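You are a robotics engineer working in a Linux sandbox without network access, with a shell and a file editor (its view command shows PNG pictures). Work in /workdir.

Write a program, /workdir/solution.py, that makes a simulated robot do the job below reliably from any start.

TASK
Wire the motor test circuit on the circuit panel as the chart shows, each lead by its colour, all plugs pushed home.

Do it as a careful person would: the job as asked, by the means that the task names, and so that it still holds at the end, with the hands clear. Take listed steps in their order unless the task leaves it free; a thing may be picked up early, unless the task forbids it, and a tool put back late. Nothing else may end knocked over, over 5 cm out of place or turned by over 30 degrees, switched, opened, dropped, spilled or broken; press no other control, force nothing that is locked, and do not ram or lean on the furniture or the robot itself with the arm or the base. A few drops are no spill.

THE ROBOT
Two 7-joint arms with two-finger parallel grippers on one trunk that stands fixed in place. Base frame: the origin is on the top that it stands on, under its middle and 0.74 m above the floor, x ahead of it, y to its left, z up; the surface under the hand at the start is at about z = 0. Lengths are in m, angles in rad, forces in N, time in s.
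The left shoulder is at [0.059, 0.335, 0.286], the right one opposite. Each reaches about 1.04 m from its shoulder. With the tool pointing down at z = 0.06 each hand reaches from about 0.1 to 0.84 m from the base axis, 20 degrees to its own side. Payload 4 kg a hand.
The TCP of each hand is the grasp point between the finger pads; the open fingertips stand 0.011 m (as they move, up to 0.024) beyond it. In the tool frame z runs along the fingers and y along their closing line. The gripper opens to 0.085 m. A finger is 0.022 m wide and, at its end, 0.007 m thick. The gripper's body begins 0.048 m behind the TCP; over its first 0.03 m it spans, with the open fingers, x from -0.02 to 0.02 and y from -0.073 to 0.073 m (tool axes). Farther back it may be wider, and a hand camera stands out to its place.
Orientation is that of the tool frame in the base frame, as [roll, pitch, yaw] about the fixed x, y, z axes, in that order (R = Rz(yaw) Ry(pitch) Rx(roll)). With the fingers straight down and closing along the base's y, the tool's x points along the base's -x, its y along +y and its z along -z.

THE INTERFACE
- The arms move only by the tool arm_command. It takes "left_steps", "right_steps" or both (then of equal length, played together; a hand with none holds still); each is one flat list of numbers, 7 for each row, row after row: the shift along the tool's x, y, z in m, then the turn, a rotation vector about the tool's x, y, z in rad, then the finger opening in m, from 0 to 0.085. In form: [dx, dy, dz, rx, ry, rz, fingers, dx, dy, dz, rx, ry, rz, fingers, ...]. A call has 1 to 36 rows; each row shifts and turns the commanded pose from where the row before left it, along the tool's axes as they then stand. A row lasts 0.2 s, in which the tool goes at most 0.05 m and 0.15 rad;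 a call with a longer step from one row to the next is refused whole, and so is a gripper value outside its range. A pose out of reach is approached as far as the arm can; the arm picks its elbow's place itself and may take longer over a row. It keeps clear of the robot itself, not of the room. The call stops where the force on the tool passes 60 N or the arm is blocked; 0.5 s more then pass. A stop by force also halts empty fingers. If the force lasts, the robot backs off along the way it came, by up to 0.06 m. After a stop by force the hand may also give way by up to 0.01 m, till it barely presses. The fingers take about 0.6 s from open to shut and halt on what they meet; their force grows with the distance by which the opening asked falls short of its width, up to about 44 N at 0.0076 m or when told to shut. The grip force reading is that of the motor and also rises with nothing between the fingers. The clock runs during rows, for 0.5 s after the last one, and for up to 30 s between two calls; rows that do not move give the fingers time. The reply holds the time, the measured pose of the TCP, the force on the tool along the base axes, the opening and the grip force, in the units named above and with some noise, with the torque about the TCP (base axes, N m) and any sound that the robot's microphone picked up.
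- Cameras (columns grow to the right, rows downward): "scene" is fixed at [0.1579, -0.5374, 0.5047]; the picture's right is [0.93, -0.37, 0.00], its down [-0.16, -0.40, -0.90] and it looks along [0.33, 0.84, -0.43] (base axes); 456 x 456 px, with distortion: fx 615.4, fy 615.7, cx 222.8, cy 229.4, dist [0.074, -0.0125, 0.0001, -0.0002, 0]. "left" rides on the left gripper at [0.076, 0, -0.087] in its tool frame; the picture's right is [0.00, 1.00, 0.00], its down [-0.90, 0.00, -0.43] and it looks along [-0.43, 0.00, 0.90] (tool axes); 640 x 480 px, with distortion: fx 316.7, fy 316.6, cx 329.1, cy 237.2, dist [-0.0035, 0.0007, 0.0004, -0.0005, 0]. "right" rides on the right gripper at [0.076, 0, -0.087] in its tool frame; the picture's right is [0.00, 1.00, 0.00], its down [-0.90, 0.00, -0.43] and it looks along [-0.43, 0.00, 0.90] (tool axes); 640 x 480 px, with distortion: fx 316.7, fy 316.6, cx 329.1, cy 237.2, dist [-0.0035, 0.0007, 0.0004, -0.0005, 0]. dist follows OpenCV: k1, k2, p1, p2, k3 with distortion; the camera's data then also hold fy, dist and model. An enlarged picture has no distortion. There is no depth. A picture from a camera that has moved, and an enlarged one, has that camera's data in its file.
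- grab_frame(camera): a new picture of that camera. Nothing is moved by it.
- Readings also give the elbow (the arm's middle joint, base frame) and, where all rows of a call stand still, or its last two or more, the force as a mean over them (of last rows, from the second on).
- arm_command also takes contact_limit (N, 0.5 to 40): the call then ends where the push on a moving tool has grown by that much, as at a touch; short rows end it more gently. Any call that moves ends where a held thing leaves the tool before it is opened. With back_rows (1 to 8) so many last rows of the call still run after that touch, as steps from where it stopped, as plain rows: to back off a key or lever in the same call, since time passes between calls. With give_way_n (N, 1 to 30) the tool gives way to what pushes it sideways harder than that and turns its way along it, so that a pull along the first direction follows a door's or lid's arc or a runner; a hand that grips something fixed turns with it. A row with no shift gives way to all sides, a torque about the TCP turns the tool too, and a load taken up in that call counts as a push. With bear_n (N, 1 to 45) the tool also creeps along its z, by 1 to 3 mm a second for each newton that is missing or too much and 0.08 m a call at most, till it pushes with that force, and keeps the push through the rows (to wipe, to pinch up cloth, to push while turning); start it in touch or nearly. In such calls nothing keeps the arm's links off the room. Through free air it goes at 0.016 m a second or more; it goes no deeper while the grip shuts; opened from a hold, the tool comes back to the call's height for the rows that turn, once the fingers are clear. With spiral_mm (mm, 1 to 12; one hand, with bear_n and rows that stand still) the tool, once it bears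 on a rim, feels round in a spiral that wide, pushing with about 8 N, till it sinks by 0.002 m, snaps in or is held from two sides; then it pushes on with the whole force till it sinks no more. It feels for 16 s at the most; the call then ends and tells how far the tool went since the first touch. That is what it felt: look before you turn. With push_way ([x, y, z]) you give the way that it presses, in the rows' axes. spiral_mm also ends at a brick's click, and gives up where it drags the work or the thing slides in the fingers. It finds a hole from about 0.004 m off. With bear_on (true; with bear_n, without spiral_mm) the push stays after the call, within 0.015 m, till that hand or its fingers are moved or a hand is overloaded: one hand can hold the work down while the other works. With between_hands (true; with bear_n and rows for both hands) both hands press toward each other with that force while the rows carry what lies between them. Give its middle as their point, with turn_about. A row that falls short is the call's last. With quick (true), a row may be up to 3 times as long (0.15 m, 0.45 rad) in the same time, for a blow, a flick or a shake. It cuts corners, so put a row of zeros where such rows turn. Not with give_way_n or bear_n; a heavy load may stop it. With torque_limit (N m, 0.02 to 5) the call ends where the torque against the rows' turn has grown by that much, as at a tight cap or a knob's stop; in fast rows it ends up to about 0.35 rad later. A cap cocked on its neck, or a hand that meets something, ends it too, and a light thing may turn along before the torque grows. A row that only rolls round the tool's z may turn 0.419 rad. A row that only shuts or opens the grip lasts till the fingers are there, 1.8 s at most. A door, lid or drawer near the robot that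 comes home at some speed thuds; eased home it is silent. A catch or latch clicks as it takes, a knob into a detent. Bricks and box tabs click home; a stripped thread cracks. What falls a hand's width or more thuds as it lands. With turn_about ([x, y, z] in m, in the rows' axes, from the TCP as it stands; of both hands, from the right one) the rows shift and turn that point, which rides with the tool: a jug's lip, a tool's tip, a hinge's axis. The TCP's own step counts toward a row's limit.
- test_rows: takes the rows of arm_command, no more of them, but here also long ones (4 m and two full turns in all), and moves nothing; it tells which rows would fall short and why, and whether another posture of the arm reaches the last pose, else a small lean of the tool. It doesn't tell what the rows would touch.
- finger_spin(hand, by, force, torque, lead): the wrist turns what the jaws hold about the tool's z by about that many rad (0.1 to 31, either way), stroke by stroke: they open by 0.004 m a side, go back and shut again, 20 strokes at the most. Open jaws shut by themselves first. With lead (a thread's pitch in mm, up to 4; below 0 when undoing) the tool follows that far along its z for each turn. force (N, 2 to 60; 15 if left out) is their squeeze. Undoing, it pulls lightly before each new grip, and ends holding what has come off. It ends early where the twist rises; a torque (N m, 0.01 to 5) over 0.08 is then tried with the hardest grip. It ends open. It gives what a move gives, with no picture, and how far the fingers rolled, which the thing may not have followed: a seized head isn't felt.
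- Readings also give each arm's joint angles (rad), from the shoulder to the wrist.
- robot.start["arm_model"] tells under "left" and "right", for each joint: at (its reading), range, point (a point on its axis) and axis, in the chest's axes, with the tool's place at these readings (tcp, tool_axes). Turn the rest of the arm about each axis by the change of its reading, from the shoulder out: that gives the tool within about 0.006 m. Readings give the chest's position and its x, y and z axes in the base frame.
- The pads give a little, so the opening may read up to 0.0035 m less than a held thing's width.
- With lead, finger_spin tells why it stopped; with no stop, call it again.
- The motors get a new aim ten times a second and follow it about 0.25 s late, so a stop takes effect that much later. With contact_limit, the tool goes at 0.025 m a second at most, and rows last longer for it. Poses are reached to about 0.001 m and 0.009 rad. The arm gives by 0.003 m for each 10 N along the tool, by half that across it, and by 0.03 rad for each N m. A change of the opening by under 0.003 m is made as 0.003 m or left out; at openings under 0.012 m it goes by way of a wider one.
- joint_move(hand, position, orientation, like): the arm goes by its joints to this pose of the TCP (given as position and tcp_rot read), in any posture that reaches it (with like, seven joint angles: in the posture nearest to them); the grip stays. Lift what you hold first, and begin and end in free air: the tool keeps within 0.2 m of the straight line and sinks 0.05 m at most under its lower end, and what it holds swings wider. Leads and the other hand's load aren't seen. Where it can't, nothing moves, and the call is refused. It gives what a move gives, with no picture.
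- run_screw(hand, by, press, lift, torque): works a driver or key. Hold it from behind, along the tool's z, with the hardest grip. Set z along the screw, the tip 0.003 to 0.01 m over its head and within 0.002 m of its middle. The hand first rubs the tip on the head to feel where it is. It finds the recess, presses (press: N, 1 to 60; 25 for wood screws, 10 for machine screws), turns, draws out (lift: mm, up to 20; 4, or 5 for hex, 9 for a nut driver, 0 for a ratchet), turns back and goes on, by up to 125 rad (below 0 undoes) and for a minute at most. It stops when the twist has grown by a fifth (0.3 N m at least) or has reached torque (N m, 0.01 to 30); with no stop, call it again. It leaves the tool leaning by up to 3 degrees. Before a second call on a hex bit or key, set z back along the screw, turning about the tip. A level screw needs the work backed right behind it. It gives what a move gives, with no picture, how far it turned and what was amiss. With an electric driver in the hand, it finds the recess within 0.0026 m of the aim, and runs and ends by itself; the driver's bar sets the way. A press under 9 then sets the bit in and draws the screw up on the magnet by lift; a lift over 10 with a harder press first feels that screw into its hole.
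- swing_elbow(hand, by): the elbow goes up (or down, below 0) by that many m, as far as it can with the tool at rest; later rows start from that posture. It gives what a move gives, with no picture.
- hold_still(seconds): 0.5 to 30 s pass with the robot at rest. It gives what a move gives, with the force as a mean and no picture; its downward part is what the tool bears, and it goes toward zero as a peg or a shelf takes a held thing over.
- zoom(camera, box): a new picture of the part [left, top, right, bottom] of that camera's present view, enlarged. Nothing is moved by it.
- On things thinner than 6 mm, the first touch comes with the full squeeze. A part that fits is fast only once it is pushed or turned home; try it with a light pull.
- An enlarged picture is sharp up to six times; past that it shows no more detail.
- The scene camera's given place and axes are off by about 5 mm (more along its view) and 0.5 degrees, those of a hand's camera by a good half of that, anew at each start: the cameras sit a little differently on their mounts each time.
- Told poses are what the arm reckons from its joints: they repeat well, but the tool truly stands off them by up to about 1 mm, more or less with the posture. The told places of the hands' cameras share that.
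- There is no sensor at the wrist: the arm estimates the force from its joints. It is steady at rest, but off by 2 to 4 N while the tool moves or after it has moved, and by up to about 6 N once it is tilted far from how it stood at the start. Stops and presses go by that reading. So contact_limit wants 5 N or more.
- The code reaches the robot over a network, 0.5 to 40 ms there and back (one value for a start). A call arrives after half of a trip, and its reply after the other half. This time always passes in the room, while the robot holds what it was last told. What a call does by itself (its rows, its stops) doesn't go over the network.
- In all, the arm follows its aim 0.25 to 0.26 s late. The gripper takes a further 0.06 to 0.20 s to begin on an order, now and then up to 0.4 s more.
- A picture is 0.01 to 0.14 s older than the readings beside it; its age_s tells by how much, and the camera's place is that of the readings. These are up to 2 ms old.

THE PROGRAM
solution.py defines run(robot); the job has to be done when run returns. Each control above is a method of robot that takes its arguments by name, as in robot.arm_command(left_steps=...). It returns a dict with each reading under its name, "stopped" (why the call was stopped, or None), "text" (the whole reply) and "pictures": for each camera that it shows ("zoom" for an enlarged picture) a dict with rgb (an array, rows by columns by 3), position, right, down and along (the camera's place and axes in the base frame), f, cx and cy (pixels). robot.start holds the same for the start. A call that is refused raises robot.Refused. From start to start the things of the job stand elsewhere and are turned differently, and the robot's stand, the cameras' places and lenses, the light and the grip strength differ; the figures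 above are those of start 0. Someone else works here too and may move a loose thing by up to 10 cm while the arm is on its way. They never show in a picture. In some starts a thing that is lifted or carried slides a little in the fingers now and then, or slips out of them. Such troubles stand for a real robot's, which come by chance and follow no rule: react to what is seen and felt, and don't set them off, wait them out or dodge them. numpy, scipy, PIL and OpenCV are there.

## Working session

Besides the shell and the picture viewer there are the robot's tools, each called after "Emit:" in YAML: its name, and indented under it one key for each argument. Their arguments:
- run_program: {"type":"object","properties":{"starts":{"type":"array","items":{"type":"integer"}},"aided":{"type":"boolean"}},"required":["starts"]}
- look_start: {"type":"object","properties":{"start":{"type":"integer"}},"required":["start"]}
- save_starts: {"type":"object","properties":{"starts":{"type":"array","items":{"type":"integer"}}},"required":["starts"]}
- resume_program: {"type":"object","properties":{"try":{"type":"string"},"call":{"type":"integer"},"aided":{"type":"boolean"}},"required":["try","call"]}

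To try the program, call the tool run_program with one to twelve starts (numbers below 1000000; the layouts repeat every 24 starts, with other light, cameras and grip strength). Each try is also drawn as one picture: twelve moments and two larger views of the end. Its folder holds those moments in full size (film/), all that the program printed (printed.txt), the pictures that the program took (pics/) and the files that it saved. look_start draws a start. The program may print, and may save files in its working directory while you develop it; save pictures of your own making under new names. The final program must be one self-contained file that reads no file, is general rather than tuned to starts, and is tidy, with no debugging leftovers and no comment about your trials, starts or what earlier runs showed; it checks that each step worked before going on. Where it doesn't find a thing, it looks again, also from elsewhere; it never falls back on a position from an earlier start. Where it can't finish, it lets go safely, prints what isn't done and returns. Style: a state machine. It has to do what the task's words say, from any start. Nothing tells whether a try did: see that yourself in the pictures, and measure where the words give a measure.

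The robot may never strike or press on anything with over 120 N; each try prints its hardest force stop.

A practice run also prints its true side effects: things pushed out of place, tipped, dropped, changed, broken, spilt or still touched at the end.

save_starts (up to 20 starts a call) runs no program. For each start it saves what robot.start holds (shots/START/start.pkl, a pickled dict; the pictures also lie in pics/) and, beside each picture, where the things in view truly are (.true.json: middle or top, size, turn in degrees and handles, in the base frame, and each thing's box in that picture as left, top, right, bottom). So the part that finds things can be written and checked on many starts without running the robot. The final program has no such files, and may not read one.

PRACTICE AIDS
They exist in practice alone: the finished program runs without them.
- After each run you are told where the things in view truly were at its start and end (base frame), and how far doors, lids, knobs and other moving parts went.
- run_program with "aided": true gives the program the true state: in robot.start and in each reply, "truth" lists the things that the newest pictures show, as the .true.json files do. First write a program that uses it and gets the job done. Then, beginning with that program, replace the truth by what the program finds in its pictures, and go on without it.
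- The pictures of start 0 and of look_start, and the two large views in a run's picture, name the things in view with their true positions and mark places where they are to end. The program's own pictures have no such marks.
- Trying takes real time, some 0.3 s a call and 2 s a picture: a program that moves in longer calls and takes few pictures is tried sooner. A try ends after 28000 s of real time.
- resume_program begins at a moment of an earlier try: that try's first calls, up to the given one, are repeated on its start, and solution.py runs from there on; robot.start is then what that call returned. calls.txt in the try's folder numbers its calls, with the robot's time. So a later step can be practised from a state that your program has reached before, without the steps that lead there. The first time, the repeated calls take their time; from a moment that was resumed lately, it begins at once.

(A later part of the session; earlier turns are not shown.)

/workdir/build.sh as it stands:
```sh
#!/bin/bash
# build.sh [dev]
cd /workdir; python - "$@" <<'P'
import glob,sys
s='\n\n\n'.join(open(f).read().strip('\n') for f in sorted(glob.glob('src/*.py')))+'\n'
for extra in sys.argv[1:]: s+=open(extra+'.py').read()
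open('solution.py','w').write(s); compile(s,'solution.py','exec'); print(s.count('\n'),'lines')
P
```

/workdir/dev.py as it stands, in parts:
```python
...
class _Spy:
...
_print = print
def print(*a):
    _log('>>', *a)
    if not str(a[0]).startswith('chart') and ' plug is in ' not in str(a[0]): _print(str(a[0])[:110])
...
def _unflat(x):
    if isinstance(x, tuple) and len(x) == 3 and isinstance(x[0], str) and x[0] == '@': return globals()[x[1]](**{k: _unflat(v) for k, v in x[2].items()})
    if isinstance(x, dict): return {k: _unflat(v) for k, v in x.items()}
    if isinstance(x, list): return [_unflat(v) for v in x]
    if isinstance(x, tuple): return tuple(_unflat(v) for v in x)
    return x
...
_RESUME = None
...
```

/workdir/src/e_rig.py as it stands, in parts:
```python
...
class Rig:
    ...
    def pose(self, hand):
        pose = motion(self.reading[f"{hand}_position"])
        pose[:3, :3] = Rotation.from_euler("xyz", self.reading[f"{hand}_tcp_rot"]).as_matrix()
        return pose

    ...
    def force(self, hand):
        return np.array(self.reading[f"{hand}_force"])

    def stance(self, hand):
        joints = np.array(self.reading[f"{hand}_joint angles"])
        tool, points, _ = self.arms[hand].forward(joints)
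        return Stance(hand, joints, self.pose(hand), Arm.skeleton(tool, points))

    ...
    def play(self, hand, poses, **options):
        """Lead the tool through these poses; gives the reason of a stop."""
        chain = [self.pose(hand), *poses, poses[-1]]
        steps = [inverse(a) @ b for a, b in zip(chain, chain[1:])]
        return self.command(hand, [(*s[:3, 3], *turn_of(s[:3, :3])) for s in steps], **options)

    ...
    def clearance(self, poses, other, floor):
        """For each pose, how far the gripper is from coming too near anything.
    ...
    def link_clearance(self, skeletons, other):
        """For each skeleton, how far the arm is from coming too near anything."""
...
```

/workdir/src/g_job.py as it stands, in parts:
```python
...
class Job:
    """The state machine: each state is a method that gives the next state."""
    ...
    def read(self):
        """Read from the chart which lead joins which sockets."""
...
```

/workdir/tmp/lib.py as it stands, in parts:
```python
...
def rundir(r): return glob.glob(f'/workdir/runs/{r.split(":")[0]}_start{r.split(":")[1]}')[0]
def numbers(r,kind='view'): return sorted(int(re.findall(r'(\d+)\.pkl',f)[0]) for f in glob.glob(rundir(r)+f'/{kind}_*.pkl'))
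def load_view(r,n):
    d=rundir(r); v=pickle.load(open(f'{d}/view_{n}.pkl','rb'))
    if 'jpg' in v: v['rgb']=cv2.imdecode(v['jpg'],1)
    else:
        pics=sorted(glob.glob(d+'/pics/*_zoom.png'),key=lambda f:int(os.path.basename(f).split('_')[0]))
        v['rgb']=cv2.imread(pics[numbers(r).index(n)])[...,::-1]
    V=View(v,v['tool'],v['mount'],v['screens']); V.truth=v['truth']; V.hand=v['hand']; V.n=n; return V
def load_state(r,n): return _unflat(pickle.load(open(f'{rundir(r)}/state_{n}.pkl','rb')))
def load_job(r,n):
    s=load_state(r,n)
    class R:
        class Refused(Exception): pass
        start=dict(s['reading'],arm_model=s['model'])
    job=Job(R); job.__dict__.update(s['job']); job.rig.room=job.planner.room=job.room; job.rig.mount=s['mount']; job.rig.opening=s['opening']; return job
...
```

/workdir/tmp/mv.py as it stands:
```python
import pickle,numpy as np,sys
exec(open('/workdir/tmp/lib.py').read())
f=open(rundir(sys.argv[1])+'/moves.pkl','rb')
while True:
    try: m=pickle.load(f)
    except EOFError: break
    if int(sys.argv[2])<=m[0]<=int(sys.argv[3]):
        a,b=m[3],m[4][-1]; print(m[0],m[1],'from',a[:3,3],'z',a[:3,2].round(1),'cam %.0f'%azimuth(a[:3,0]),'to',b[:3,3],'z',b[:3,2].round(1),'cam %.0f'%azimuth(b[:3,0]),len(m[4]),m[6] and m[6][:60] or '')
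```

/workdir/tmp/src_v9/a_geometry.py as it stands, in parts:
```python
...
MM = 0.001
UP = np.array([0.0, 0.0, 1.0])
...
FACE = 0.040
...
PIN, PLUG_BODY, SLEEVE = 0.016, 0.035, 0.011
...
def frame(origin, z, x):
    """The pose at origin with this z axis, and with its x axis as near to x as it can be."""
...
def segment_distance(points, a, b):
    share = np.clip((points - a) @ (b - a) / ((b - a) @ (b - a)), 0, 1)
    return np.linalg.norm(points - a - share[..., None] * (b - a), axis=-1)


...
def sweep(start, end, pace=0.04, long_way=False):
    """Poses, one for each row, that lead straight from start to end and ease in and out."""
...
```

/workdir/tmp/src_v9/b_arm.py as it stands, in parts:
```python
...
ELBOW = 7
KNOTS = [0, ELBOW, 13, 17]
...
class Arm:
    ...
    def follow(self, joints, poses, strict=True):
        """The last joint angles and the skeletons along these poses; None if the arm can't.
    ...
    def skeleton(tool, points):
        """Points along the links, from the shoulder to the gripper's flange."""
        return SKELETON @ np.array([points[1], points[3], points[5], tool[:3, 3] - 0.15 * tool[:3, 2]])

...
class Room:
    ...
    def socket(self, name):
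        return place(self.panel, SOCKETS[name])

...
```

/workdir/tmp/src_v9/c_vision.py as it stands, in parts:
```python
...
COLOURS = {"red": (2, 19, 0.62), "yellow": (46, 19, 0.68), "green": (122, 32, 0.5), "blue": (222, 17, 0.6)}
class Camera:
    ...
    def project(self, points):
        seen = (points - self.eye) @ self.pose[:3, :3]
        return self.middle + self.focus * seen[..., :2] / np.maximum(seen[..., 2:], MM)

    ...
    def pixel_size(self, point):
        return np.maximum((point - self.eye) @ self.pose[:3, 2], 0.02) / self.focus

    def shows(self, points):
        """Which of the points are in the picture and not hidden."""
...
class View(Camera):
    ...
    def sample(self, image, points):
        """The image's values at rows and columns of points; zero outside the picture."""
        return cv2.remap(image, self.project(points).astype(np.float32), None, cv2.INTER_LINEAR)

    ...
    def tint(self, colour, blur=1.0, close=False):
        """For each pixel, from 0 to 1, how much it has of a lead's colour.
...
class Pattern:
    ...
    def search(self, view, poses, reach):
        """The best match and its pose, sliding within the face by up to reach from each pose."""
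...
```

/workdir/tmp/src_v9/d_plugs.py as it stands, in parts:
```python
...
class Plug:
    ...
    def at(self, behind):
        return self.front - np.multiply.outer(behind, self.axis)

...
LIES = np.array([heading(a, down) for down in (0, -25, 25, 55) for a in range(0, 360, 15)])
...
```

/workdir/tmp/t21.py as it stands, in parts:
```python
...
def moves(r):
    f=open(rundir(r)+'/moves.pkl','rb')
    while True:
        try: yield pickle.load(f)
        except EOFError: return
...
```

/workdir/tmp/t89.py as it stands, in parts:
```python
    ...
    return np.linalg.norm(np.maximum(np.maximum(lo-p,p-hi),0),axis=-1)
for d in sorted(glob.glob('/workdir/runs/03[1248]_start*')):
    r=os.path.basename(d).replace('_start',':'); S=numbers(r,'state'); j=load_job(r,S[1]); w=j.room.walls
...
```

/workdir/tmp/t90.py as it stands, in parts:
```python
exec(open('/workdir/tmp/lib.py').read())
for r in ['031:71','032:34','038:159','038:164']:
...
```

View /workdir/tmp/a.png

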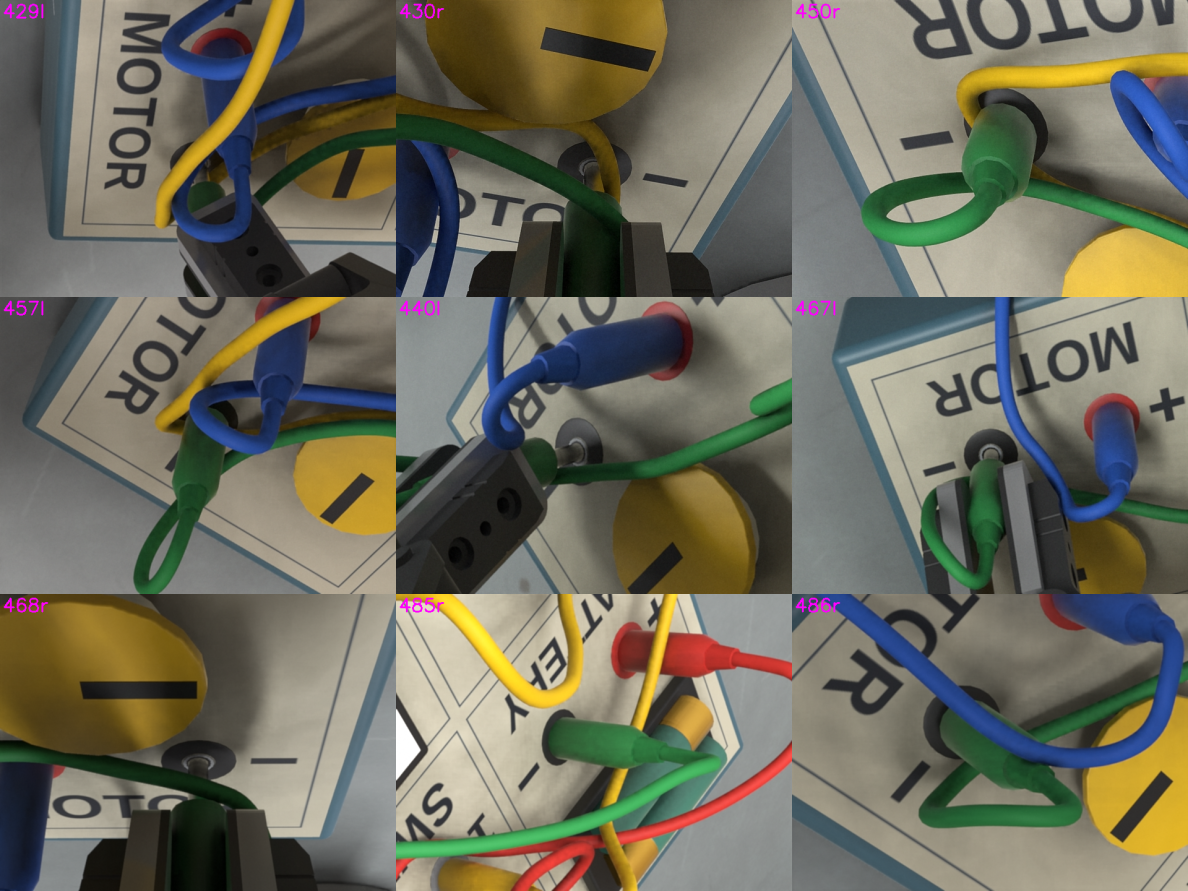

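```bash
cd /workdir; export OMP_NUM_THREADS=1 OPENBLAS_NUM_THREADS=1; sed -n 196,215p src/d_plugs.py; cat tmp/t84.py; grep -n "class View" -A75 src/c_vision.py | cut -d- -f2- | head -110; grep -h "home True" runs/0{31,32,34,38,40}_*/log.txt | awk '{print $3}' | sort | uniq -c
```

```text
def cord_at_pin(views, plug):
    """The level way and the distance from an upright plug's pin to a cord under its sleeve, or None.

    Arcs of many bends and slopes, low over the panel, are tried in all views.
    """
    turn, distance, height, bend, slope = np.array(list(itertools.product(
        range(24), (0.003, 0.0045, 0.006), np.arange(0.002, 0.009, 0.002), (-70, -35, 0, 35), (-0.4, 0, 0.4)))).T
    ways, along = LIES[turn.astype(int)], np.arange(-14, 15, 2)[:, None, None] * MM
    arcs = (plug.front * (1, 1, 0) + (distance[:, None] + bend[:, None] * along ** 2 / 2) * ways
            + along * np.cross(ways, UP) + (FACE + np.maximum(height[:, None] + slope[:, None] * along, 0.002)) * UP)
    scores = []
    for view in views:
        off_sleeve = segment_distance(view.project(arcs), *view.project(plug.at(np.array([0.001, PLUG_BODY]))))
        seen = view.shows(arcs) & (off_sleeve * view.pixel_size(plug.front) > SLEEVE / 2 + MM)
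        scores.append([(view.sample(view.tint(colour), arcs) * seen).sum(0) / np.maximum(seen.sum(0), 9)
                       for colour in COLOURS])
    scores = np.min(scores, axis=0).max(0)
    return (ways[scores.argmax()], distance[scores.argmax()]) if scores.max() > 0.8 else None


import sys; args=sys.argv[1:]; sys.argv=['x','y']
exec(open('/workdir/tmp/t82.py').read())
ims=[]
for r in args:
    d=rundir(r); f=open(d+'/sleeves.pkl','rb'); log=open(d+'/log.txt').read().split('\n')
    while True:
        try: n,p=pickle.load(f)
        except EOFError: break
        p=_unflat(p); vs=[load_view(r,k) for k in (n-1,n)]; res=cap(vs,p)
        i=[k for k,l in enumerate(log) if l.startswith('   sleeve') and l.endswith('#%d'%n)][0]
        home=[l for l in log[i+1:i+4] if 'home' in l]
        home=re.sub(r' F .*','',home[0]).strip() if home else 'held back'
        odd='False' in home or 'held' in home or float(home.strip(']').split()[-1])>2.1
        if res[0]>0.55 or odd:
            print(r,n,'%.2f'%res[0],np.round(res[1:6],4),home)
            for v in vs:
                im=draw(v)
                for q in v.project(res[6]): cv2.circle(im,tuple(int(x) for x in q),4,(255,0,255),-1)
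                cv2.putText(im,'%s %.2f %s'%(r[4:],res[0],home[5:13]),(120,28),0,1,(255,0,255),2); ims.append(im)
sheet(ims[:36],6,0.36); 
if len(ims)>36: sheet(ims[36:72],6,0.36,'b')
45:class View(Camera):
    """A picture from the camera that sits at mount on a tool."""

    def __init__(self, picture, tool, mount, screens):
        self.rgb, self.tool = picture["rgb"].astype(np.float32), tool
        super().__init__(tool @ mount, screens, picture["f"], (picture["cx"], picture["cy"]),
                         self.rgb.shape[1::-1])
        self.whiteness = self.rgb.min(-1)
        self.tints = {}

    def sample(self, image, points):
        """The image's values at rows and columns of points; zero outside the picture."""
        return cv2.remap(image, self.project(points).astype(np.float32), None, cv2.INTER_LINEAR)

    def in_sight(self, depth=0.2):
        """For each pixel, whether it sees as far as this depth, or down to the table."""
        pixels = np.stack(np.meshgrid(*(np.arange(2, n, 5.0) for n in self.size)), -1)
        flat = (pixels - self.middle) / self.focus
        rays = np.concatenate([flat, np.ones_like(flat[..., :1])], -1) @ self.pose[:3, :3].T
        points = self.eye + rays * np.minimum(depth, self.eye[2] / np.maximum(-rays[..., 2:], 0.01))
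        return cv2.resize(self.shows(points).astype(np.float32), tuple(self.size))

    def tint(self, colour, blur=1.0, close=False):
        """For each pixel, from 0 to 1, how much it has of a lead's colour.

        In a close view the gloss on a plug shows, so that a paler colour counts in full.
        """
        blur = round(max(blur, 0.4), 1)
        if (colour, close) not in self.tints:
            hue, width, full = COLOURS[colour]
            smooth = cv2.GaussianBlur(self.rgb, (0, 0), 1.3 if close else 0.7)
            h, s, v = cv2.split(cv2.cvtColor(smooth, cv2.COLOR_RGB2HSV))
            gate = np.exp(-np.square(np.square(((h - hue + 180) % 360 - 180) / width)))
            full *= 0.58 if close else 1
            self.tints[colour, close] = np.clip((s * v / (v + 5) - 0.12) / (full - 0.12), 0, 1) * gate
        if (colour, close, blur) not in self.tints:
            self.tints[colour, close, blur] = cv2.GaussianBlur(self.tints[colour, close], (0, 0), blur)
        return self.tints[colour, close, blur]

    def foreign(self, colour):
        """For each pixel, how much it has of the colours of the other leads."""
        if colour not in self.tints:
            self.tints[colour] = np.max([self.tint(other) for other in COLOURS if other != colour], axis=0)
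        return self.tints[colour]


def grid(xs, ys):
    x, y = np.meshgrid(xs, ys)
    return np.stack([x, y, np.zeros_like(x)], -1)


def peak(image, allowed=True):
    """The place of the highest allowed value inside an image's border, to a part of a pixel."""
    inside = np.where(allowed, image[1:-1, 1:-1], -np.inf)
    row, column = np.add(np.unravel_index(inside.argmax(), inside.shape), 1)
    parts = [np.clip((c - a) / (4 * b - 2 * a - 2 * c + 1e-6), -1, 1)
             for a, b, c in (image[row, column - 1:column + 2], image[row - 1:row + 2, column])]
    return np.array([column + parts[0], row + parts[1], 0])


# ---------------------------------------------------------------- walls, panel and chart

def find_wall(views, facings, offsets, span, least):
    """The straight foot of a wall as (normal, offset), or None.

    It lies across one of the azimuths facings, within offsets, and the least length of it has
    to be seen within span.
    """
    distances = np.arange(*offsets, 0.003)
    points = grid(distances, np.arange(*span, 0.006))
    bare = [cv2.erode(view.in_sight(1.0), np.ones((9, 9))) - 2 * sum(view.tint(colour, 2) for colour in COLOURS)
            for view in views]
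    best = 0.035, None
    for facing in facings:
        line = place(on_table(0, 0, np.radians(facing)), points)
        shade = np.log(np.vstack([view.sample(view.rgb, line) for view in views]) + 5)
     98 n1
    294 n2
     28 n3
      4 n4
```

```bash
cd /workdir; export OMP_NUM_THREADS=1 OPENBLAS_NUM_THREADS=1; cat > tmp/t91.py <<'P'
exec(open('/workdir/tmp/lib.py').read())
for d in sorted(glob.glob('/workdir/runs/03[1248]_start*')+glob.glob('/workdir/runs/04*_start*')):
    r=os.path.basename(d).replace('_start',':'); log=open(d+'/log.txt').read().split('\n'); V=numbers(r); out=[]
    for i,l in enumerate(log):
        m=re.match(r'>> (\w+) plug is in (.*)',l)
        if not m: continue
        n=int(re.search(r'#(\d+)',log[i-1]).group(1)); h=[x for x in log[i-6:i] if 'home True' in x]
        if not h: continue
        h=h[-1]; lev=h.split()[2]; hh=float(h.split(']')[0].split()[-1].strip('['))
        s=load_state(r,n)['job']['room'].socket(m.group(2)); z=None
        for k in V:
            if k<=n+2: continue
            T=[t for t in pickle.load(open(f'{d}/view_{k}.pkl','rb'))['truth'] or [] if t['name']==m.group(1)+' plug' and np.linalg.norm(np.array(t['centre'][:2])-s[:2])<0.008]
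            if T: z=T[0]['centre'][2]; break
        out.append('%s/%.1f/%s'%(lev[1],hh,'?' if z is None else '%.1f'%(z*1000-50)))
    print(r,' '.join(out))
P
python tmp/t91.py
```

```text
031:30 2/-2.7/0.0 2/-0.3/0.0 2/-0.8/0.0 2/-1.3/0.0 2/-1.1/0.0 2/-0.5/0.0 2/-1.2/0.0 2/-1.7/0.0
031:32 1/1.1/0.0 1/1.6/0.0 2/0.4/0.0 1/1.3/0.0 2/0.8/0.0 2/0.6/0.0 3/-0.3/0.0 2/0.6/0.0
031:45 2/0.4/0.0 2/0.8/0.0 2/0.3/0.0 2/0.6/0.0 2/0.4/0.0 2/0.6/0.0 2/0.3/0.0 2/1.6/0.0 2/0.7/0.0
031:52 2/1.5/0.0 2/0.0/0.0 2/0.6/0.0 2/1.2/0.0 2/0.0/0.0 3/1.6/0.0 2/0.2/0.0 2/1.2/0.0
031:58 2/0.8/0.0 2/0.9/0.0 2/0.4/0.0 2/0.9/0.0 2/0.9/0.0 2/0.9/0.0 2/1.0/0.0 2/0.8/0.0 3/1.4/0.0
031:59 1/0.7/0.0 2/0.4/0.0 2/0.7/0.0 1/1.4/0.0 1/0.6/0.0 2/0.3/0.0 1/1.3/0.0 2/0.9/0.0
031:61 1/1.2/0.0 2/-0.5/0.0 1/1.1/0.0 2/1.0/0.0 1/1.0/0.0 1/0.8/0.0 1/0.9/0.0 1/1.3/0.0
031:71 2/-0.0/0.0 3/-4.5/0.0 2/0.3/0.0 2/0.2/0.0 2/-0.3/0.0 2/-1.4/0.0 2/-0.2/0.0 2/0.3/0.0
032:34 1/1.9/1.0 1/2.0/0.0 2/-0.1/0.0 1/1.9/0.0 1/1.2/0.0 1/1.2/0.0 2/-0.6/0.0 2/-2.7/0.0
032:41 2/0.9/0.0 1/1.9/0.0 2/1.2/0.0 2/1.2/0.0 1/1.5/0.0 2/1.1/0.0 2/1.9/0.0 1/1.8/0.0
032:46 1/1.2/0.0 1/1.4/0.0 2/0.1/0.0 2/-0.1/0.0 1/0.6/0.0 1/0.3/0.0 1/0.7/0.0 1/0.4/0.0
032:53 2/1.7/0.0 2/1.6/0.0 2/0.9/0.0 2/1.1/0.0 1/0.1/0.0 1/2.0/1.0 2/0.2/0.0 2/1.2/0.0
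032:69 2/-3.3/0.0 2/-2.6/0.0 2/-2.6/0.0 2/1.1/0.0 2/-2.4/0.0 2/-0.9/0.0 2/-1.4/0.0 2/-0.9/0.0
032:76 1/1.9/0.0 2/2.1/0.0 2/1.1/0.0 1/1.3/0.0 1/0.4/0.0 4/-0.8/0.0 2/1.2/0.0 2/1.0/0.0
032:82 1/2.2/0.0 2/1.6/0.0 2/2.2/0.0 2/1.7/0.0 2/0.1/0.0 2/1.5/0.0 2/-0.2/0.0 2/2.1/0.0
032:95 2/1.9/0.0 2/1.4/0.0 2/1.4/0.0 2/1.9/0.0 2/0.4/0.0 2/1.1/0.0 2/1.0/0.0 2/1.7/0.0
034:120 2/0.5/0.0 2/0.8/0.0 1/0.6/0.0 3/1.1/0.0 1/1.1/0.0 1/1.1/0.0 1/1.3/0.0 1/0.9/0.0
034:121 2/-5.7/0.0 2/-1.8/0.0 1/0.3/0.0 2/-6.3/0.0 2/-1.1/0.0 2/-5.5/? 2/-2.7/0.0 2/-1.5/0.0
034:122 2/1.1/0.0 1/0.9/0.0 2/1.0/0.0 2/1.4/0.0 2/0.3/0.0 1/0.9/0.0 2/0.7/0.0 2/1.3/0.0
034:123 2/0.1/0.0 2/-0.9/0.0 2/-0.6/0.0 2/0.4/0.0 2/1.1/0.0 2/0.8/0.0 2/1.0/0.0 2/1.5/0.0
034:127 2/0.3/0.0 3/1.0/2.0 2/1.1/0.0 2/1.4/0.0 2/0.5/0.0 2/1.0/0.0 2/0.9/0.0 3/0.0/0.0
034:129 1/0.6/0.0 1/1.0/0.0 1/0.6/0.0 3/-2.2/0.0 1/0.6/0.0 1/0.4/0.0 2/0.5/0.0 1/1.0/0.0
034:132 2/0.7/0.0 2/0.4/0.0 3/-5.7/0.0 2/-0.6/0.0 2/-0.2/0.0 3/-3.0/0.0 2/-0.3/0.0 2/-1.8/0.0
034:134 
034:135 1/1.2/0.0 2/0.9/0.0 2/-0.0/0.0 2/0.9/0.0 1/0.8/0.0 1/0.7/0.0 2/0.7/0.0 1/1.4/0.0
034:136 2/1.3/0.0 2/1.3/0.0 3/1.0/0.0 2/1.0/0.0 2/1.3/0.0 2/1.1/0.0 1/1.0/0.0 2/0.6/0.0
034:138 2/-4.5/0.0 1/0.0/0.0 2/-4.5/0.0 2/-1.7/0.0 2/-0.2/0.0 2/-4.1/0.0 2/-1.0/0.0 2/-2.6/0.0
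034:139 1/0.5/0.0 1/1.5/0.0 2/0.6/0.0 2/0.7/0.0 2/0.6/0.0 2/0.7/0.0 2/0.9/0.0 2/0.4/0.0
038:146 2/1.3/0.0 1/0.9/0.0 1/0.1/0.0 2/-0.1/0.0 2/-0.4/0.0 1/1.0/0.0 2/0.3/0.0 1/1.7/0.0
038:148 1/2.2/1.0 2/0.7/0.0 2/0.6/0.0 2/1.7/0.0 2/0.4/0.0 2/1.2/0.0 2/0.9/0.0 2/1.3/0.0
038:149 2/0.7/0.0 2/1.0/0.0 1/1.5/0.0 2/0.5/0.0 2/1.1/0.0 2/0.7/0.0 2/1.5/0.0 2/1.6/0.0
038:151 3/-4.4/0.0 2/-0.6/0.0 2/0.6/0.0 2/0.2/0.0 2/-0.6/0.0 2/-0.7/0.0 2/-1.1/0.0 2/-0.2/0.0
038:154 2/0.4/0.0 2/0.6/0.0 2/0.4/0.0 2/0.3/0.0 3/1.2/0.0 2/1.2/0.0 2/0.3/0.0 2/1.2/1.0
038:155 1/1.5/1.0 3/-0.1/0.0 2/1.3/? 1/0.9/1.0 2/0.3/0.0 2/-0.1/0.0 1/1.1/1.0 1/1.2/1.0
038:156 2/-0.2/0.0 2/-0.6/0.0 3/-4.3/0.0 2/-1.3/0.0 2/-3.0/0.0 2/-1.8/0.0 3/-3.0/0.0 2/-1.5/0.0 2/-1.3/0.0 3/-0.8/0.0
038:158 2/1.4/0.0 2/1.2/0.0 3/0.1/0.0 2/0.2/0.0 2/0.6/0.0 2/0.6/0.0 2/0.9/0.0 2/0.6/0.0 2/1.2/0.0
038:159 2/0.3/0.0 2/0.1/0.0 1/0.5/0.0 2/-1.5/0.0 4/-5.7/0.0 1/1.2/0.0 2/-1.8/0.0 2/1.1/0.0
038:164 1/0.5/0.0 2/0.3/0.0 1/0.8/0.0 1/-0.0/0.0 2/-0.1/0.0 1/1.2/0.0 2/1.0/0.0 1/1.4/0.0
038:165 2/-1.4/0.0 1/1.0/0.0 2/-1.8/0.0 2/0.2/0.0 2/-0.8/0.0 2/-0.6/0.0 2/-3.6/0.0 1/1.8/0.0
038:167 2/0.4/0.0 2/0.4/0.0 2/0.3/0.0 2/0.3/0.0 2/1.0/0.0 2/0.8/0.0 2/0.7/0.0 2/-0.2/0.0
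040:168 2/-3.0/0.0 2/-3.0/0.0 2/-4.9/0.0 2/-2.2/0.0 2/-1.8/0.0 2/-1.2/0.0 2/-0.8/0.0 2/-1.7/0.0
040:169 2/-0.2/0.0 3/-3.0/0.0 2/0.0/0.0 2/-0.5/0.0 3/-2.8/0.0 2/-0.7/0.0 2/0.6/0.0 2/2.6/2.0
040:170 2/0.7/0.0 2/1.6/0.0 2/0.3/0.0 2/0.8/0.0 2/0.2/0.0 2/1.1/0.0 2/0.9/0.0 2/1.2/0.0
040:172 2/0.5/0.0 2/0.9/0.0 3/0.7/0.0 2/1.8/1.0 2/1.9/1.0 2/0.2/0.0 2/0.9/0.0 2/1.3/0.0 2/0.8/0.0 2/1.4/0.0
040:173 3/0.6/0.0 2/0.8/0.0 2/0.4/0.0 2/0.0/0.0 2/0.7/0.0 2/0.8/0.0 2/0.8/0.0 2/0.7/0.0
040:178 3/-2.6/0.0 2/-0.6/0.0 1/1.6/0.0 2/0.1/0.0 2/-0.5/0.0 2/0.0/0.0 2/-1.1/0.0 4/-6.3/2.0
040:179 2/1.1/0.0 2/1.0/0.0 1/1.8/1.0 2/-0.4/0.0 2/-1.5/0.0 2/-0.8/0.0
040:180 2/1.1/0.0 1/1.8/1.0 1/0.9/0.0 2/0.5/0.0 2/0.4/0.0 3/-0.1/0.0 2/0.5/0.0 2/0.4/0.0 2/1.3/0.0
040:183 1/0.9/0.0 1/1.3/0.0 3/-2.3/0.0 3/-0.0/0.0 1/0.9/0.0 2/0.7/0.0 1/0.8/0.0 2/0.9/0.0
040:188 2/1.9/0.0 1/0.9/0.0 4/-1.1/0.0 1/1.3/0.0 2/0.5/0.0 2/0.9/0.0 2/1.8/0.0 1/1.7/0.0
040:189 2/1.2/0.0 2/0.9/0.0 2/0.3/0.0 1/0.8/0.0 2/0.4/0.0 3/0.6/0.0 2/-0.0/0.0 2/1.1/0.0
040:191 2/-2.9/0.0 1/1.1/0.0 1/2.1/0.0 2/-2.8/0.0 1/1.1/0.0 2/-3.0/0.0 1/1.5/0.0 2/-4.1/0.0
```

```bash
cd /workdir; export OMP_NUM_THREADS=1 OPENBLAS_NUM_THREADS=1; cat > tmp/t92.py <<'P'
exec(open('/workdir/tmp/lib.py').read())
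def cap(views, plug):
    turn, distance, height, bend, slope = np.array(list(itertools.product(
        range(24), (0.003, 0.0045, 0.006), np.arange(0.002, 0.009, 0.002), (-70, -35, 0, 35), (-0.4, 0, 0.4)))).T
    ways, along = LIES[turn.astype(int)], np.arange(-14, 15, 2)[:, None, None] * MM
    arcs = (plug.front * (1, 1, 0) + (distance[:, None] + bend[:, None] * along ** 2 / 2) * ways
            + along * np.cross(ways, UP) + (FACE + np.maximum(height[:, None] + slope[:, None] * along, 0.002)) * UP)
    A,B=[],[]
    for view in views:
        off_sleeve = segment_distance(view.project(arcs), *view.project(plug.at(np.array([0.001, PLUG_BODY]))))
        seen = view.shows(arcs) & (off_sleeve * view.pixel_size(plug.front) > SLEEVE / 2 + MM)
        t=np.array([view.sample(view.tint(colour), arcs) * seen for colour in COLOURS])
        A.append(t.sum(1)/np.maximum(seen.sum(0),9))
        hidden=np.clip(t.sum(0)-t,0,1)
        B.append(t.sum(1)/np.maximum((seen-hidden).sum(1),7))
    A=np.array(A);B=np.array(B)
    return A.min(0).max(),B.min(0).max(),A[1].max(), np.minimum(A[1],B[0]+0.3).max()
for d in sorted(glob.glob('/workdir/runs/038_start*')+glob.glob('/workdir/runs/04*_start*')):
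    r=os.path.basename(d).replace('_start',':'); f=open(d+'/sleeves.pkl','rb'); log=open(d+'/log.txt').read().split('\n')
    while True:
        try: n,p=pickle.load(f)
        except EOFError: break
        p=_unflat(p); vs=[load_view(r,k) for k in (n-1,n)]; res=cap(vs,p)
        i=[k for k,l in enumerate(log) if l.startswith('   sleeve') and l.endswith('#%d'%n)][0]
        home=[l for l in log[i+1:i+4] if 'home' in l]
        home=re.sub(r' F .*','',home[0]).strip() if home else 'held back'
        if res[1]>0.6 or 'n4' in home or 'False' in home or res[3]>0.8: print(r,n,np.round(res,2),home)
P
python tmp/t92.py
```

```text
038:146 97 [0.49 0.63 1.   0.84] home True n1 [-0.4  0.2  0.9]
038:146 134 [0.59 0.71 1.   0.87] home True n1 [ 0.7 -0.   0.1]
038:146 176 [0.57 0.73 0.78 0.67] home True n2 [ 0.1  0.2 -0.1]
038:146 223 [0.78 1.   1.   0.88] home True n2 [ 0.3 -0.  -0.4]
038:146 260 [0.53 0.58 1.   0.86] home True n1 [0.2 0.3 1. ]
038:148 268 [0.59 0.69 0.88 0.83] home True n2 [-0.2  0.6  1.7]
038:148 308 [0.54 0.61 1.   0.85] home True n2 [-0.8 -0.2  0.4]
038:149 121 [0.62 0.62 0.91 0.87] home True n2 [-0.2 -0.2  1. ]
038:149 168 [0.74 0.83 1.   1.  ] home True n1 [-0.5  0.3  1.5]
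038:149 214 [0.57 0.6  1.   0.81] home True n2 [-0.2 -0.   0.5]
038:151 53 [0.53 0.56 1.   0.84] home True n3 [ 0.3  0.4 -4.4]
038:151 102 [0.88 0.99 1.   0.92] held back
038:151 116 [0.78 0.89 0.98 0.89] home True n2 [ 0.  -0.3 -0.6]
038:151 260 [0.89 1.   1.   0.99] held back
038:151 274 [0.89 1.   1.   1.  ] held back
038:151 291 [0.75 0.97 1.   0.99] home True n2 [-0.4 -0.4 -0.6]
038:154 136 [0.49 0.64 1.   0.8 ] home True n2 [-0.8  0.9  0.6]
038:154 177 [0.74 0.91 1.   0.99] home True n2 [ 0.  -0.5  0.4]
038:154 217 [0.99 0.99 1.   1.  ] held back
038:154 233 [0.72 0.73 0.99 0.89] home True n2 [-0.4  0.9  0.3]
038:154 319 [0.55 0.63 0.88 0.79] home True n2 [0.3 1.7 1.2]
038:155 146 [0.54 0.6  0.8  0.74] home True n2 [-0.1  0.3  1.3]
038:155 354 [0.6  0.78 1.   1.  ] home True n2 [-0.9  0.   0.3]
038:155 398 [0.82 0.86 0.99 0.98] held back
038:155 412 [0.79 0.81 0.96 0.88] home True n2 [-0.4 -0.3 -0.1]
038:156 177 [0.18 0.19 1.   0.37] home False n2 [ 6.3  6.1 -9.5]
038:156 278 [0.86 0.96 0.89 0.87] held back
038:156 680 [1. 1. 1. 1.] held back
038:156 707 [0.41 0.64 0.98 0.85] home True n3 [ 0.6 -0.5 -3. ]
038:156 744 [0.62 0.7  0.99 0.87] home True n2 [ 0.4  0.4 -1.5]
038:156 825 [0.58 0.61 0.99 0.7 ] home False n4 [-1.4  0.2 -7.5]
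038:156 899 [0.7  0.82 1.   0.87] home False n4 [-1.6 -0.2 -4.5]
038:156 1008 [0.72 0.8  1.   1.  ] home False n3 [-0.   0.4 -4.8]
038:156 1029 [0.53 0.64 0.86 0.66] home True n3 [-0.9  0.4 -0.8]
038:158 54 [0.67 0.86 0.89 0.74] home True n2 [-0.1 -0.2  1.4]
038:158 447 [0.44 0.67 1.   0.78] home True n2 [ 0.1 -0.3  0.6]
038:159 162 [0.48 0.53 0.94 0.83] home True n2 [-0.7 -0.   0.1]
038:159 204 [0.57 0.68 1.   0.82] home True n1 [0.2 0.6 0.5]
038:159 284 [0.74 0.8  0.98 0.95] home True n4 [ 2.1  0.6 -5.7]
038:164 331 [0.56 0.71 0.6  0.6 ] home True n2 [-0.  -0.2  1. ]
038:165 242 [0.67 0.86 1.   0.78] home True n2 [-0.3 -0.5 -0.8]
038:167 239 [0.64 0.68 1.   0.86] home True n2 [0.3 0.4 1. ]
038:167 395 [0.54 0.61 0.91 0.83] home True n2 [-0.3  0.3 -0.2]
040:168 107 [0.48 0.68 0.99 0.89] home True n2 [-1.2  0.2 -3. ]
040:168 218 [0.65 0.78 1.   0.9 ] home True n2 [ 1.6  0.6 -1.8]
040:168 295 [0.61 0.69 1.   0.84] home True n2 [ 1.2  0.2 -0.8]
040:169 58 [0.55 0.56 1.   0.83] home True n2 [ 1.2  0.1 -0.2]
040:169 97 [0.58 0.65 0.88 0.69] home True n3 [-0.2 -1.1 -3. ]
040:169 258 [0.44 0.54 0.95 0.84] home True n2 [ 0.4  0.  -0.5]
040:169 295 [0.69 0.86 0.89 0.88] home True n3 [-0.5 -0.5 -2.8]
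040:169 441 [0.65 0.79 1.   1.  ] home False n4 [-2.3  0.7 -3.4]
040:170 172 [0.64 0.82 0.76 0.76] home True n2 [ 0.1 -0.3  0.8]
040:170 214 [0.89 1.   1.   0.93] held back
040:170 229 [0.63 0.81 0.78 0.67] home True n2 [1.1 0.2 0.2]
040:172 825 [0.5  0.61 1.   0.73] home True n2 [0.7 0.2 0.9]
040:178 106 [0.57 0.73 0.64 0.64] home True n2 [-0.   1.  -0.6]
040:178 186 [0.67 0.86 0.94 0.73] home True n2 [-0.4  0.1  0.1]
040:178 228 [0.66 0.73 1.   0.82] home True n2 [ 0.4  0.6 -0.5]
040:178 430 [0.57 0.85 1.   1.  ] home True n4 [-0.  -0.3 -6.3]
040:179 236 [0.55 0.65 0.88 0.76] home True n2 [ 0.1  0.1 -1.5]
040:179 291 [0.78 0.98 1.   0.89] home False n4 [ 0.4 -2.3  6.9]
040:179 354 [0.78 0.9  0.78 0.78] home True n2 [-0.   0.2 -0.8]
040:180 229 [0.53 0.63 0.91 0.85] home True n1 [-0.2 -0.5  0.9]
040:180 349 [0.56 0.64 1.   0.77] home True n3 [-0.4 -0.6 -0.1]
040:180 431 [0.69 0.84 1.   0.77] home True n2 [-0.   0.2  0.4]
040:183 384 [0.67 0.74 0.92 0.92] home True n3 [-0.2 -1.6 -0. ]
040:183 422 [0.54 0.69 1.   0.85] home True n1 [-0.4  0.2  0.9]
040:183 505 [0.65 0.73 0.98 0.94] home True n1 [0.3 0.1 0.8]
040:188 135 [0.67 0.67 1.   0.87] home True n4 [-1.2  1.2 -1.1]
040:188 184 [0.56 0.66 0.99 0.74] home True n1 [-0.1  0.5  1.3]
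040:188 261 [0.51 0.53 0.99 0.81] home True n2 [0.  0.1 0.9]
040:188 303 [0.53 0.6  1.   0.86] home True n2 [-0.6 -0.2  1.8]
040:189 138 [0.56 0.65 1.   0.86] home True n2 [ 0.2 -0.   0.3]
040:189 185 [0.67 0.76 0.73 0.73] home True n1 [-0.1  0.7  0.8]
040:189 223 [0.66 0.85 0.78 0.67] home True n2 [0.7 0.1 0.4]
040:191 96 [0.51 0.63 0.93 0.79] home True n1 [-0.7 -0.4  1.1]
040:191 176 [0.78 0.86 1.   1.  ] home True n2 [-0.9 -0.1 -2.8]
040:191 217 [0.65 0.74 1.   1.  ] home True n1 [-0.3  0.1  1.1]
```

```bash
cd /workdir; export OMP_NUM_THREADS=1 OPENBLAS_NUM_THREADS=1; python tmp/mv.py 040:180 176 193; cat > tmp/t93.py <<'P'
exec(open('/workdir/tmp/lib.py').read())
r='040:180'; f=open(rundir(r)+'/moves.pkl','rb'); j=load_job(r,189); rig=j.rig
while True:
    m=pickle.load(f)
    if m[0]==189: break
n,hand,q0,p0,poses,q1,stop,oq=m
other=rig.stance('left'); print('left',other.pose[:3,3],other.pose[:3,2],other.pose[:3,0],other.joints.round(2)); print(other.skeleton[KNOTS])
print('q0',q0.round(2),'q1',q1.round(2), 'pose now',rig.pose('right')[:3,3],rig.pose('right')[:3,2],rig.pose('right')[:3,0])
f=rig.arms[hand].follow(q0,list(poses),strict=False)
c=rig.clearance(poses,other,0.11); c0=rig.clearance(poses,None,0.11); lc=rig.link_clearance(f[1],other)
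for i,p in enumerate(poses): print(i+1,p[:3,3],p[:3,2].round(2),p[:3,0].round(2),'%.0f %.0f %.0f'%(c[i]*1e3,c0[i]*1e3,lc[i]*1e3),f[1][i][ELBOW])
print(rig.stance('right').skeleton[KNOTS], j.room.walls, j.room.chart[:3,3])
P
python tmp/t93.py; sed -n 186,192p runs/040_start180/calls.txt; ls runs/040_start180/film
```

```text
177 left from [0.39  0.341 0.23 ] z [ 0.1  0.2 -1. ] cam 60 to [0.357 0.384 0.352] z [-0.   0.2 -1. ] cam 91 6 
182 left from [0.358 0.385 0.352] z [-0.1  0.2 -1. ] cam 91 to [0.349 0.373 0.096] z [ 0.  -0.2 -1. ] cam 100 10 
184 left from [0.351 0.372 0.096] z [ 0.  -0.2 -1. ] cam 100 to [0.352 0.362 0.043] z [ 0.  -0.2 -1. ] cam 99 12 
185 left from [0.352 0.362 0.043] z [ 0.  -0.2 -1. ] cam 100 to [0.352 0.358 0.027] z [ 0.  -0.2 -1. ] cam 99 5 
187 left from [0.352 0.358 0.027] z [ 0.  -0.2 -1. ] cam 99 to [0.35  0.375 0.16 ] z [ 0.  -0.2 -1. ] cam 99 10 
189 right from [0.291 0.243 0.17 ] z [ 0.2  0.8 -0.6] cam 93 to [0.36  0.275 0.235] z [ 0.   0.8 -0.6] cam 90 7 stopped in row 8 (right hand): the force on the tool passed 
193 left from [0.36  0.339 0.19 ] z [ 0.  -0.3 -1. ] cam 90 to [0.33  0.357 0.16 ] z [-0.   0.2 -1. ] cam 90 8 
left [0.36 0.34 0.19] [ 0.004 -0.257 -0.966] [-0.003  0.966 -0.257] [-0.47  0.2  -0.21  2.11 -0.27  0.92 -1.14]
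[[0.057 0.335 0.286]
 [0.129 0.371 0.699]
 [0.359 0.419 0.49 ]
 [0.36  0.378 0.336]]
q0 [ 1.34  0.59  0.35  2.07 -2.39  0.53  2.67] q1 [ 0.95  0.58  0.13  1.77 -1.62  0.62  2.06] pose now [0.36  0.264 0.234] [ 0.007  0.807 -0.591] [0.001 0.591 0.807]
1 [0.303 0.249 0.181] [ 0.14  0.77 -0.62] [-0.03  0.63  0.78] 44 46 92 [ 0.139 -0.112  0.637]
2 [0.314 0.254 0.192] [ 0.12  0.78 -0.61] [-0.02  0.62  0.79] 34 57 111 [ 0.156 -0.121  0.638]
3 [0.325 0.259 0.203] [ 0.09  0.79 -0.6 ] [-0.02  0.61  0.8 ] 25 69 115 [ 0.171 -0.129  0.639]
4 [0.337 0.265 0.214] [ 0.06  0.8  -0.59] [-0.01  0.59  0.8 ] 18 80 102 [ 0.183 -0.135  0.638]
5 [0.348 0.27  0.225] [ 0.03  0.81 -0.58] [-0.01  0.58  0.81] 15 91 92 [ 0.194 -0.138  0.636]
6 [0.36  0.275 0.235] [ 0.    0.82 -0.57] [-0.    0.57  0.82] 11 103 83 [ 0.203 -0.139  0.633]
7 [0.36  0.275 0.235] [ 0.    0.82 -0.57] [-0.    0.57  0.82] 11 103 83 [ 0.203 -0.139  0.633]
[[ 0.064 -0.333  0.286]
 [ 0.2   -0.144  0.637]
 [ 0.358  0.015  0.416]
 [ 0.359  0.144  0.322]] {'left': (array([-0.004,  1.   , -0.   ]), np.float64(0.6919039308677216)), 'back': (array([ 1.   ,  0.004, -0.   ]), np.float64(0.7090000000000002))} [0.502 0.006 0.   ]
186 378.8 s arm_command
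187 381.6 s arm_command
188 383.3 s arm_command
189 385.3 s arm_command
190 386.2 s arm_command
191 387.7 s arm_command
192 387.7 s zoom
00_0s.png
01_30s.png
02_78s.png
03_106s.png
04_153s.png
05_204s.png
06_291s.png
07_367s.png
08_507s.png
09_630s.png
10_821s.png
11_893s.png
```

```bash
cd /workdir; export OMP_NUM_THREADS=1 OPENBLAS_NUM_THREADS=1; cat tmp/mkresume.py; cat > expE.py <<'P'

def run(robot):
    s = _unflat(_pickle.loads(__import__('base64').b64decode(_RESUME[0])))
    spy = _Spy(robot); spy.start = {**s['reading'], **robot.start, 'arm_model': s['model']}
    job = Job(spy); job.__dict__.update(s['job']); rig = job.rig; rig.room = job.room; rig.opening = s['opening']
    target = frame((0.36, 0.275, 0.235), (0, 0.82, -0.57), np.array([0, 0.57, 0.82]))
    path = sweep(rig.pose('right'), target, 0.02)
    for p in path:
        stop = rig.play('right', [p], contact_limit=15)
        _print(rig.pose('right')[:3, 3], rig.force('right'), rig.force('left'), rig.stance('right').joints.round(2), stop)
        if stop: break
    for c in ('scene', 'left', 'right'): robot.grab_frame(camera=c)
P
python tmp/mkresume.py 040:180:187; ./build.sh dev resume expE
```

```text
import sys,base64,glob
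out=[]
for a in sys.argv[1:]:
    r,s,n=a.split(':'); d=glob.glob(f'/workdir/runs/{r}_start{s}')[0]
    out.append(base64.b64encode(open(f'{d}/state_{n}.pkl','rb').read()))
open('/workdir/resume.py','w').write('_RESUME = %r\n' % out)
2695 lines
```

Emit:
resume_program:
  try: "runs/040_start180"
  call: 188
  aided: true

```text
start 180: the program ran to its end; ended at 392 s after 9 calls; force stops 0; side effects: cp blue b is still touched; cp blue lead is still touched; picture: runs/041_start180/film.png
truly, at the start (base frame, m): red patch lead middle [0.402, 0.628, 0.002]; red plug middle [0.299, 0.589, 0.006], turned -60.0 degrees; red plug middle [0.315, 0.559, 0.006], turned -60.0 degrees; yellow patch lead middle [0.374, 0.531, 0.002]; yellow plug middle [0.265, 0.513, 0.006], turned -72.0 degrees; yellow plug middle [0.275, 0.481, 0.006], turned -72.0 degrees; blue patch lead middle [0.391, 0.34, 0.002]; blue plug middle [0.29, 0.384, 0.006], turned -105.0 degrees; blue plug middle [0.281, 0.351, 0.006], turned -105.0 degrees; green patch lead middle [0.599, 0.312, 0.002]; green plug middle [0.49, 0.334, 0.006], turned -93.0 degrees; green plug middle [0.489, 0.3, 0.006], turned -93.0 degrees; wiring chart middle [0.598, 0.003, 0.133], turned -91.0 degrees; circuit panel middle [0.292, 0.161, 0.028], turned -71.0 degrees
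truly, at the end (base frame, m): red patch lead middle [0.402, 0.628, 0.002]; red plug middle [0.299, 0.589, 0.006], turned -60.0 degrees; red plug middle [0.315, 0.559, 0.006], turned -60.0 degrees; yellow patch lead middle [0.374, 0.531, 0.002]; yellow plug middle [0.265, 0.513, 0.006], turned -72.0 degrees; yellow plug middle [0.275, 0.481, 0.006], turned -72.0 degrees; blue patch lead middle [0.289, 0.237, 0.146]; blue plug middle [0.24, 0.125, 0.051], turned -101.0 degrees; blue plug middle [0.36, 0.322, 0.175], turned 3.0 degrees; green patch lead middle [0.599, 0.312, 0.002]; green plug middle [0.49, 0.334, 0.006], turned -93.0 degrees; green plug middle [0.489, 0.3, 0.006], turned -93.0 degrees; circuit panel middle [0.292, 0.161, 0.028], turned -71.0 degrees; wiring chart middle [0.598, 0.003, 0.133], turned -91.0 degrees
[0.298 0.247 0.176] [-1.5  0.3  3.3] [ 0.1 -1.  -0.4] [ 1.28  0.58  0.31  2.04 -2.3   0.53  2.62] None
[0.311 0.253 0.19 ] [-2.6 -0.9  1.6] [ 0.1 -0.9 -0.4] [ 1.18  0.57  0.22  1.99 -2.17  0.5   2.52] None
[0.326 0.259 0.202] [-3.1  0.1  1.9] [ 0.3 -0.9 -0.3] [ 1.08  0.58  0.18  1.92 -2.    0.54  2.4 ] None
[0.339 0.265 0.216] [-2.7 -1.1  1.4] [ 0.2 -0.9  0.6] [ 1.02  0.58  0.14  1.86 -1.83  0.55  2.25] None
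[0.353 0.272 0.228] [-3.1 -0.9 -0.7] [ 1.1 -0.8  2.2] [ 0.97  0.59  0.14  1.79 -1.71  0.61  2.14] None
[0.36  0.276 0.236] [-3.2 -0.8  0.6] [ 0.  -1.2  0.4] [ 0.95  0.6   0.14  1.75 -1.66  0.64  2.09] None
```

```bash
cd /workdir; ls runs/041_start180/pics; python - <<'P'
import cv2,glob,numpy as np
f=sorted(glob.glob('runs/041_start180/pics/*.png'))[-3:]
cv2.imwrite('tmp/a.png',np.hstack([cv2.resize(cv2.imread(x),(int(480*cv2.imread(x).shape[1]/cv2.imread(x).shape[0]),480)) for x in f]))
P
```

```text
231_scene.json
231_scene.png
232_left.json
232_left.png
233_right.json
233_right.png
```

View /workdir/tmp/a.png

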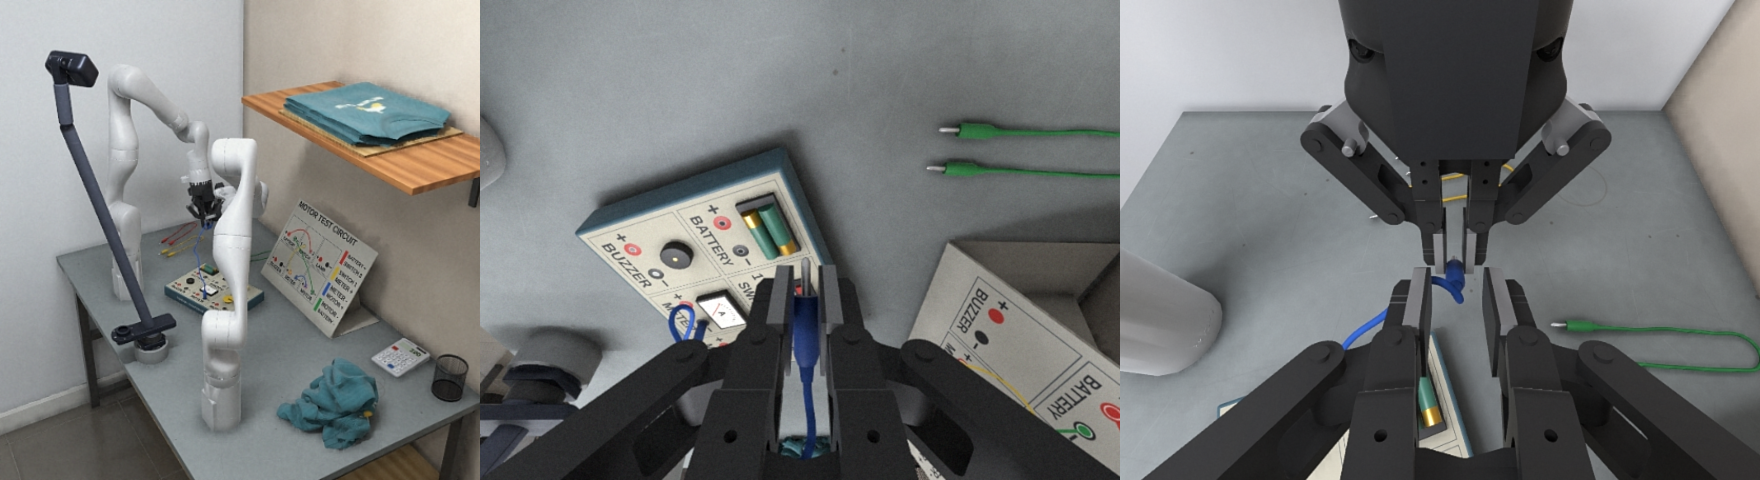

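```bash
cd /workdir; export OMP_NUM_THREADS=1 OPENBLAS_NUM_THREADS=1; python - <<'P'
import pickle,numpy as np
f=open('runs/040_start180/moves.pkl','rb')
while True:
    m=pickle.load(f)
    if m[0]==189: break
open('expE.py','w').write('''

def run(robot):
    s = _unflat(_pickle.loads(__import__('base64').b64decode(_RESUME[0])))
    spy = _Spy(robot); spy.start = {**s['reading'], **robot.start, 'arm_model': s['model']}
    job = Job(spy); job.__dict__.update(s['job']); rig = job.rig; rig.room = job.room; rig.opening = s['opening']
    stop = rig.play('right', list(np.array(%r)))
    _print(rig.reading['text'][:1200])
    for c in ('scene', 'left', 'right'): robot.grab_frame(camera=c)
''' % m[4].tolist())
P
./build.sh dev resume expE
```

```text
2692 lines
```

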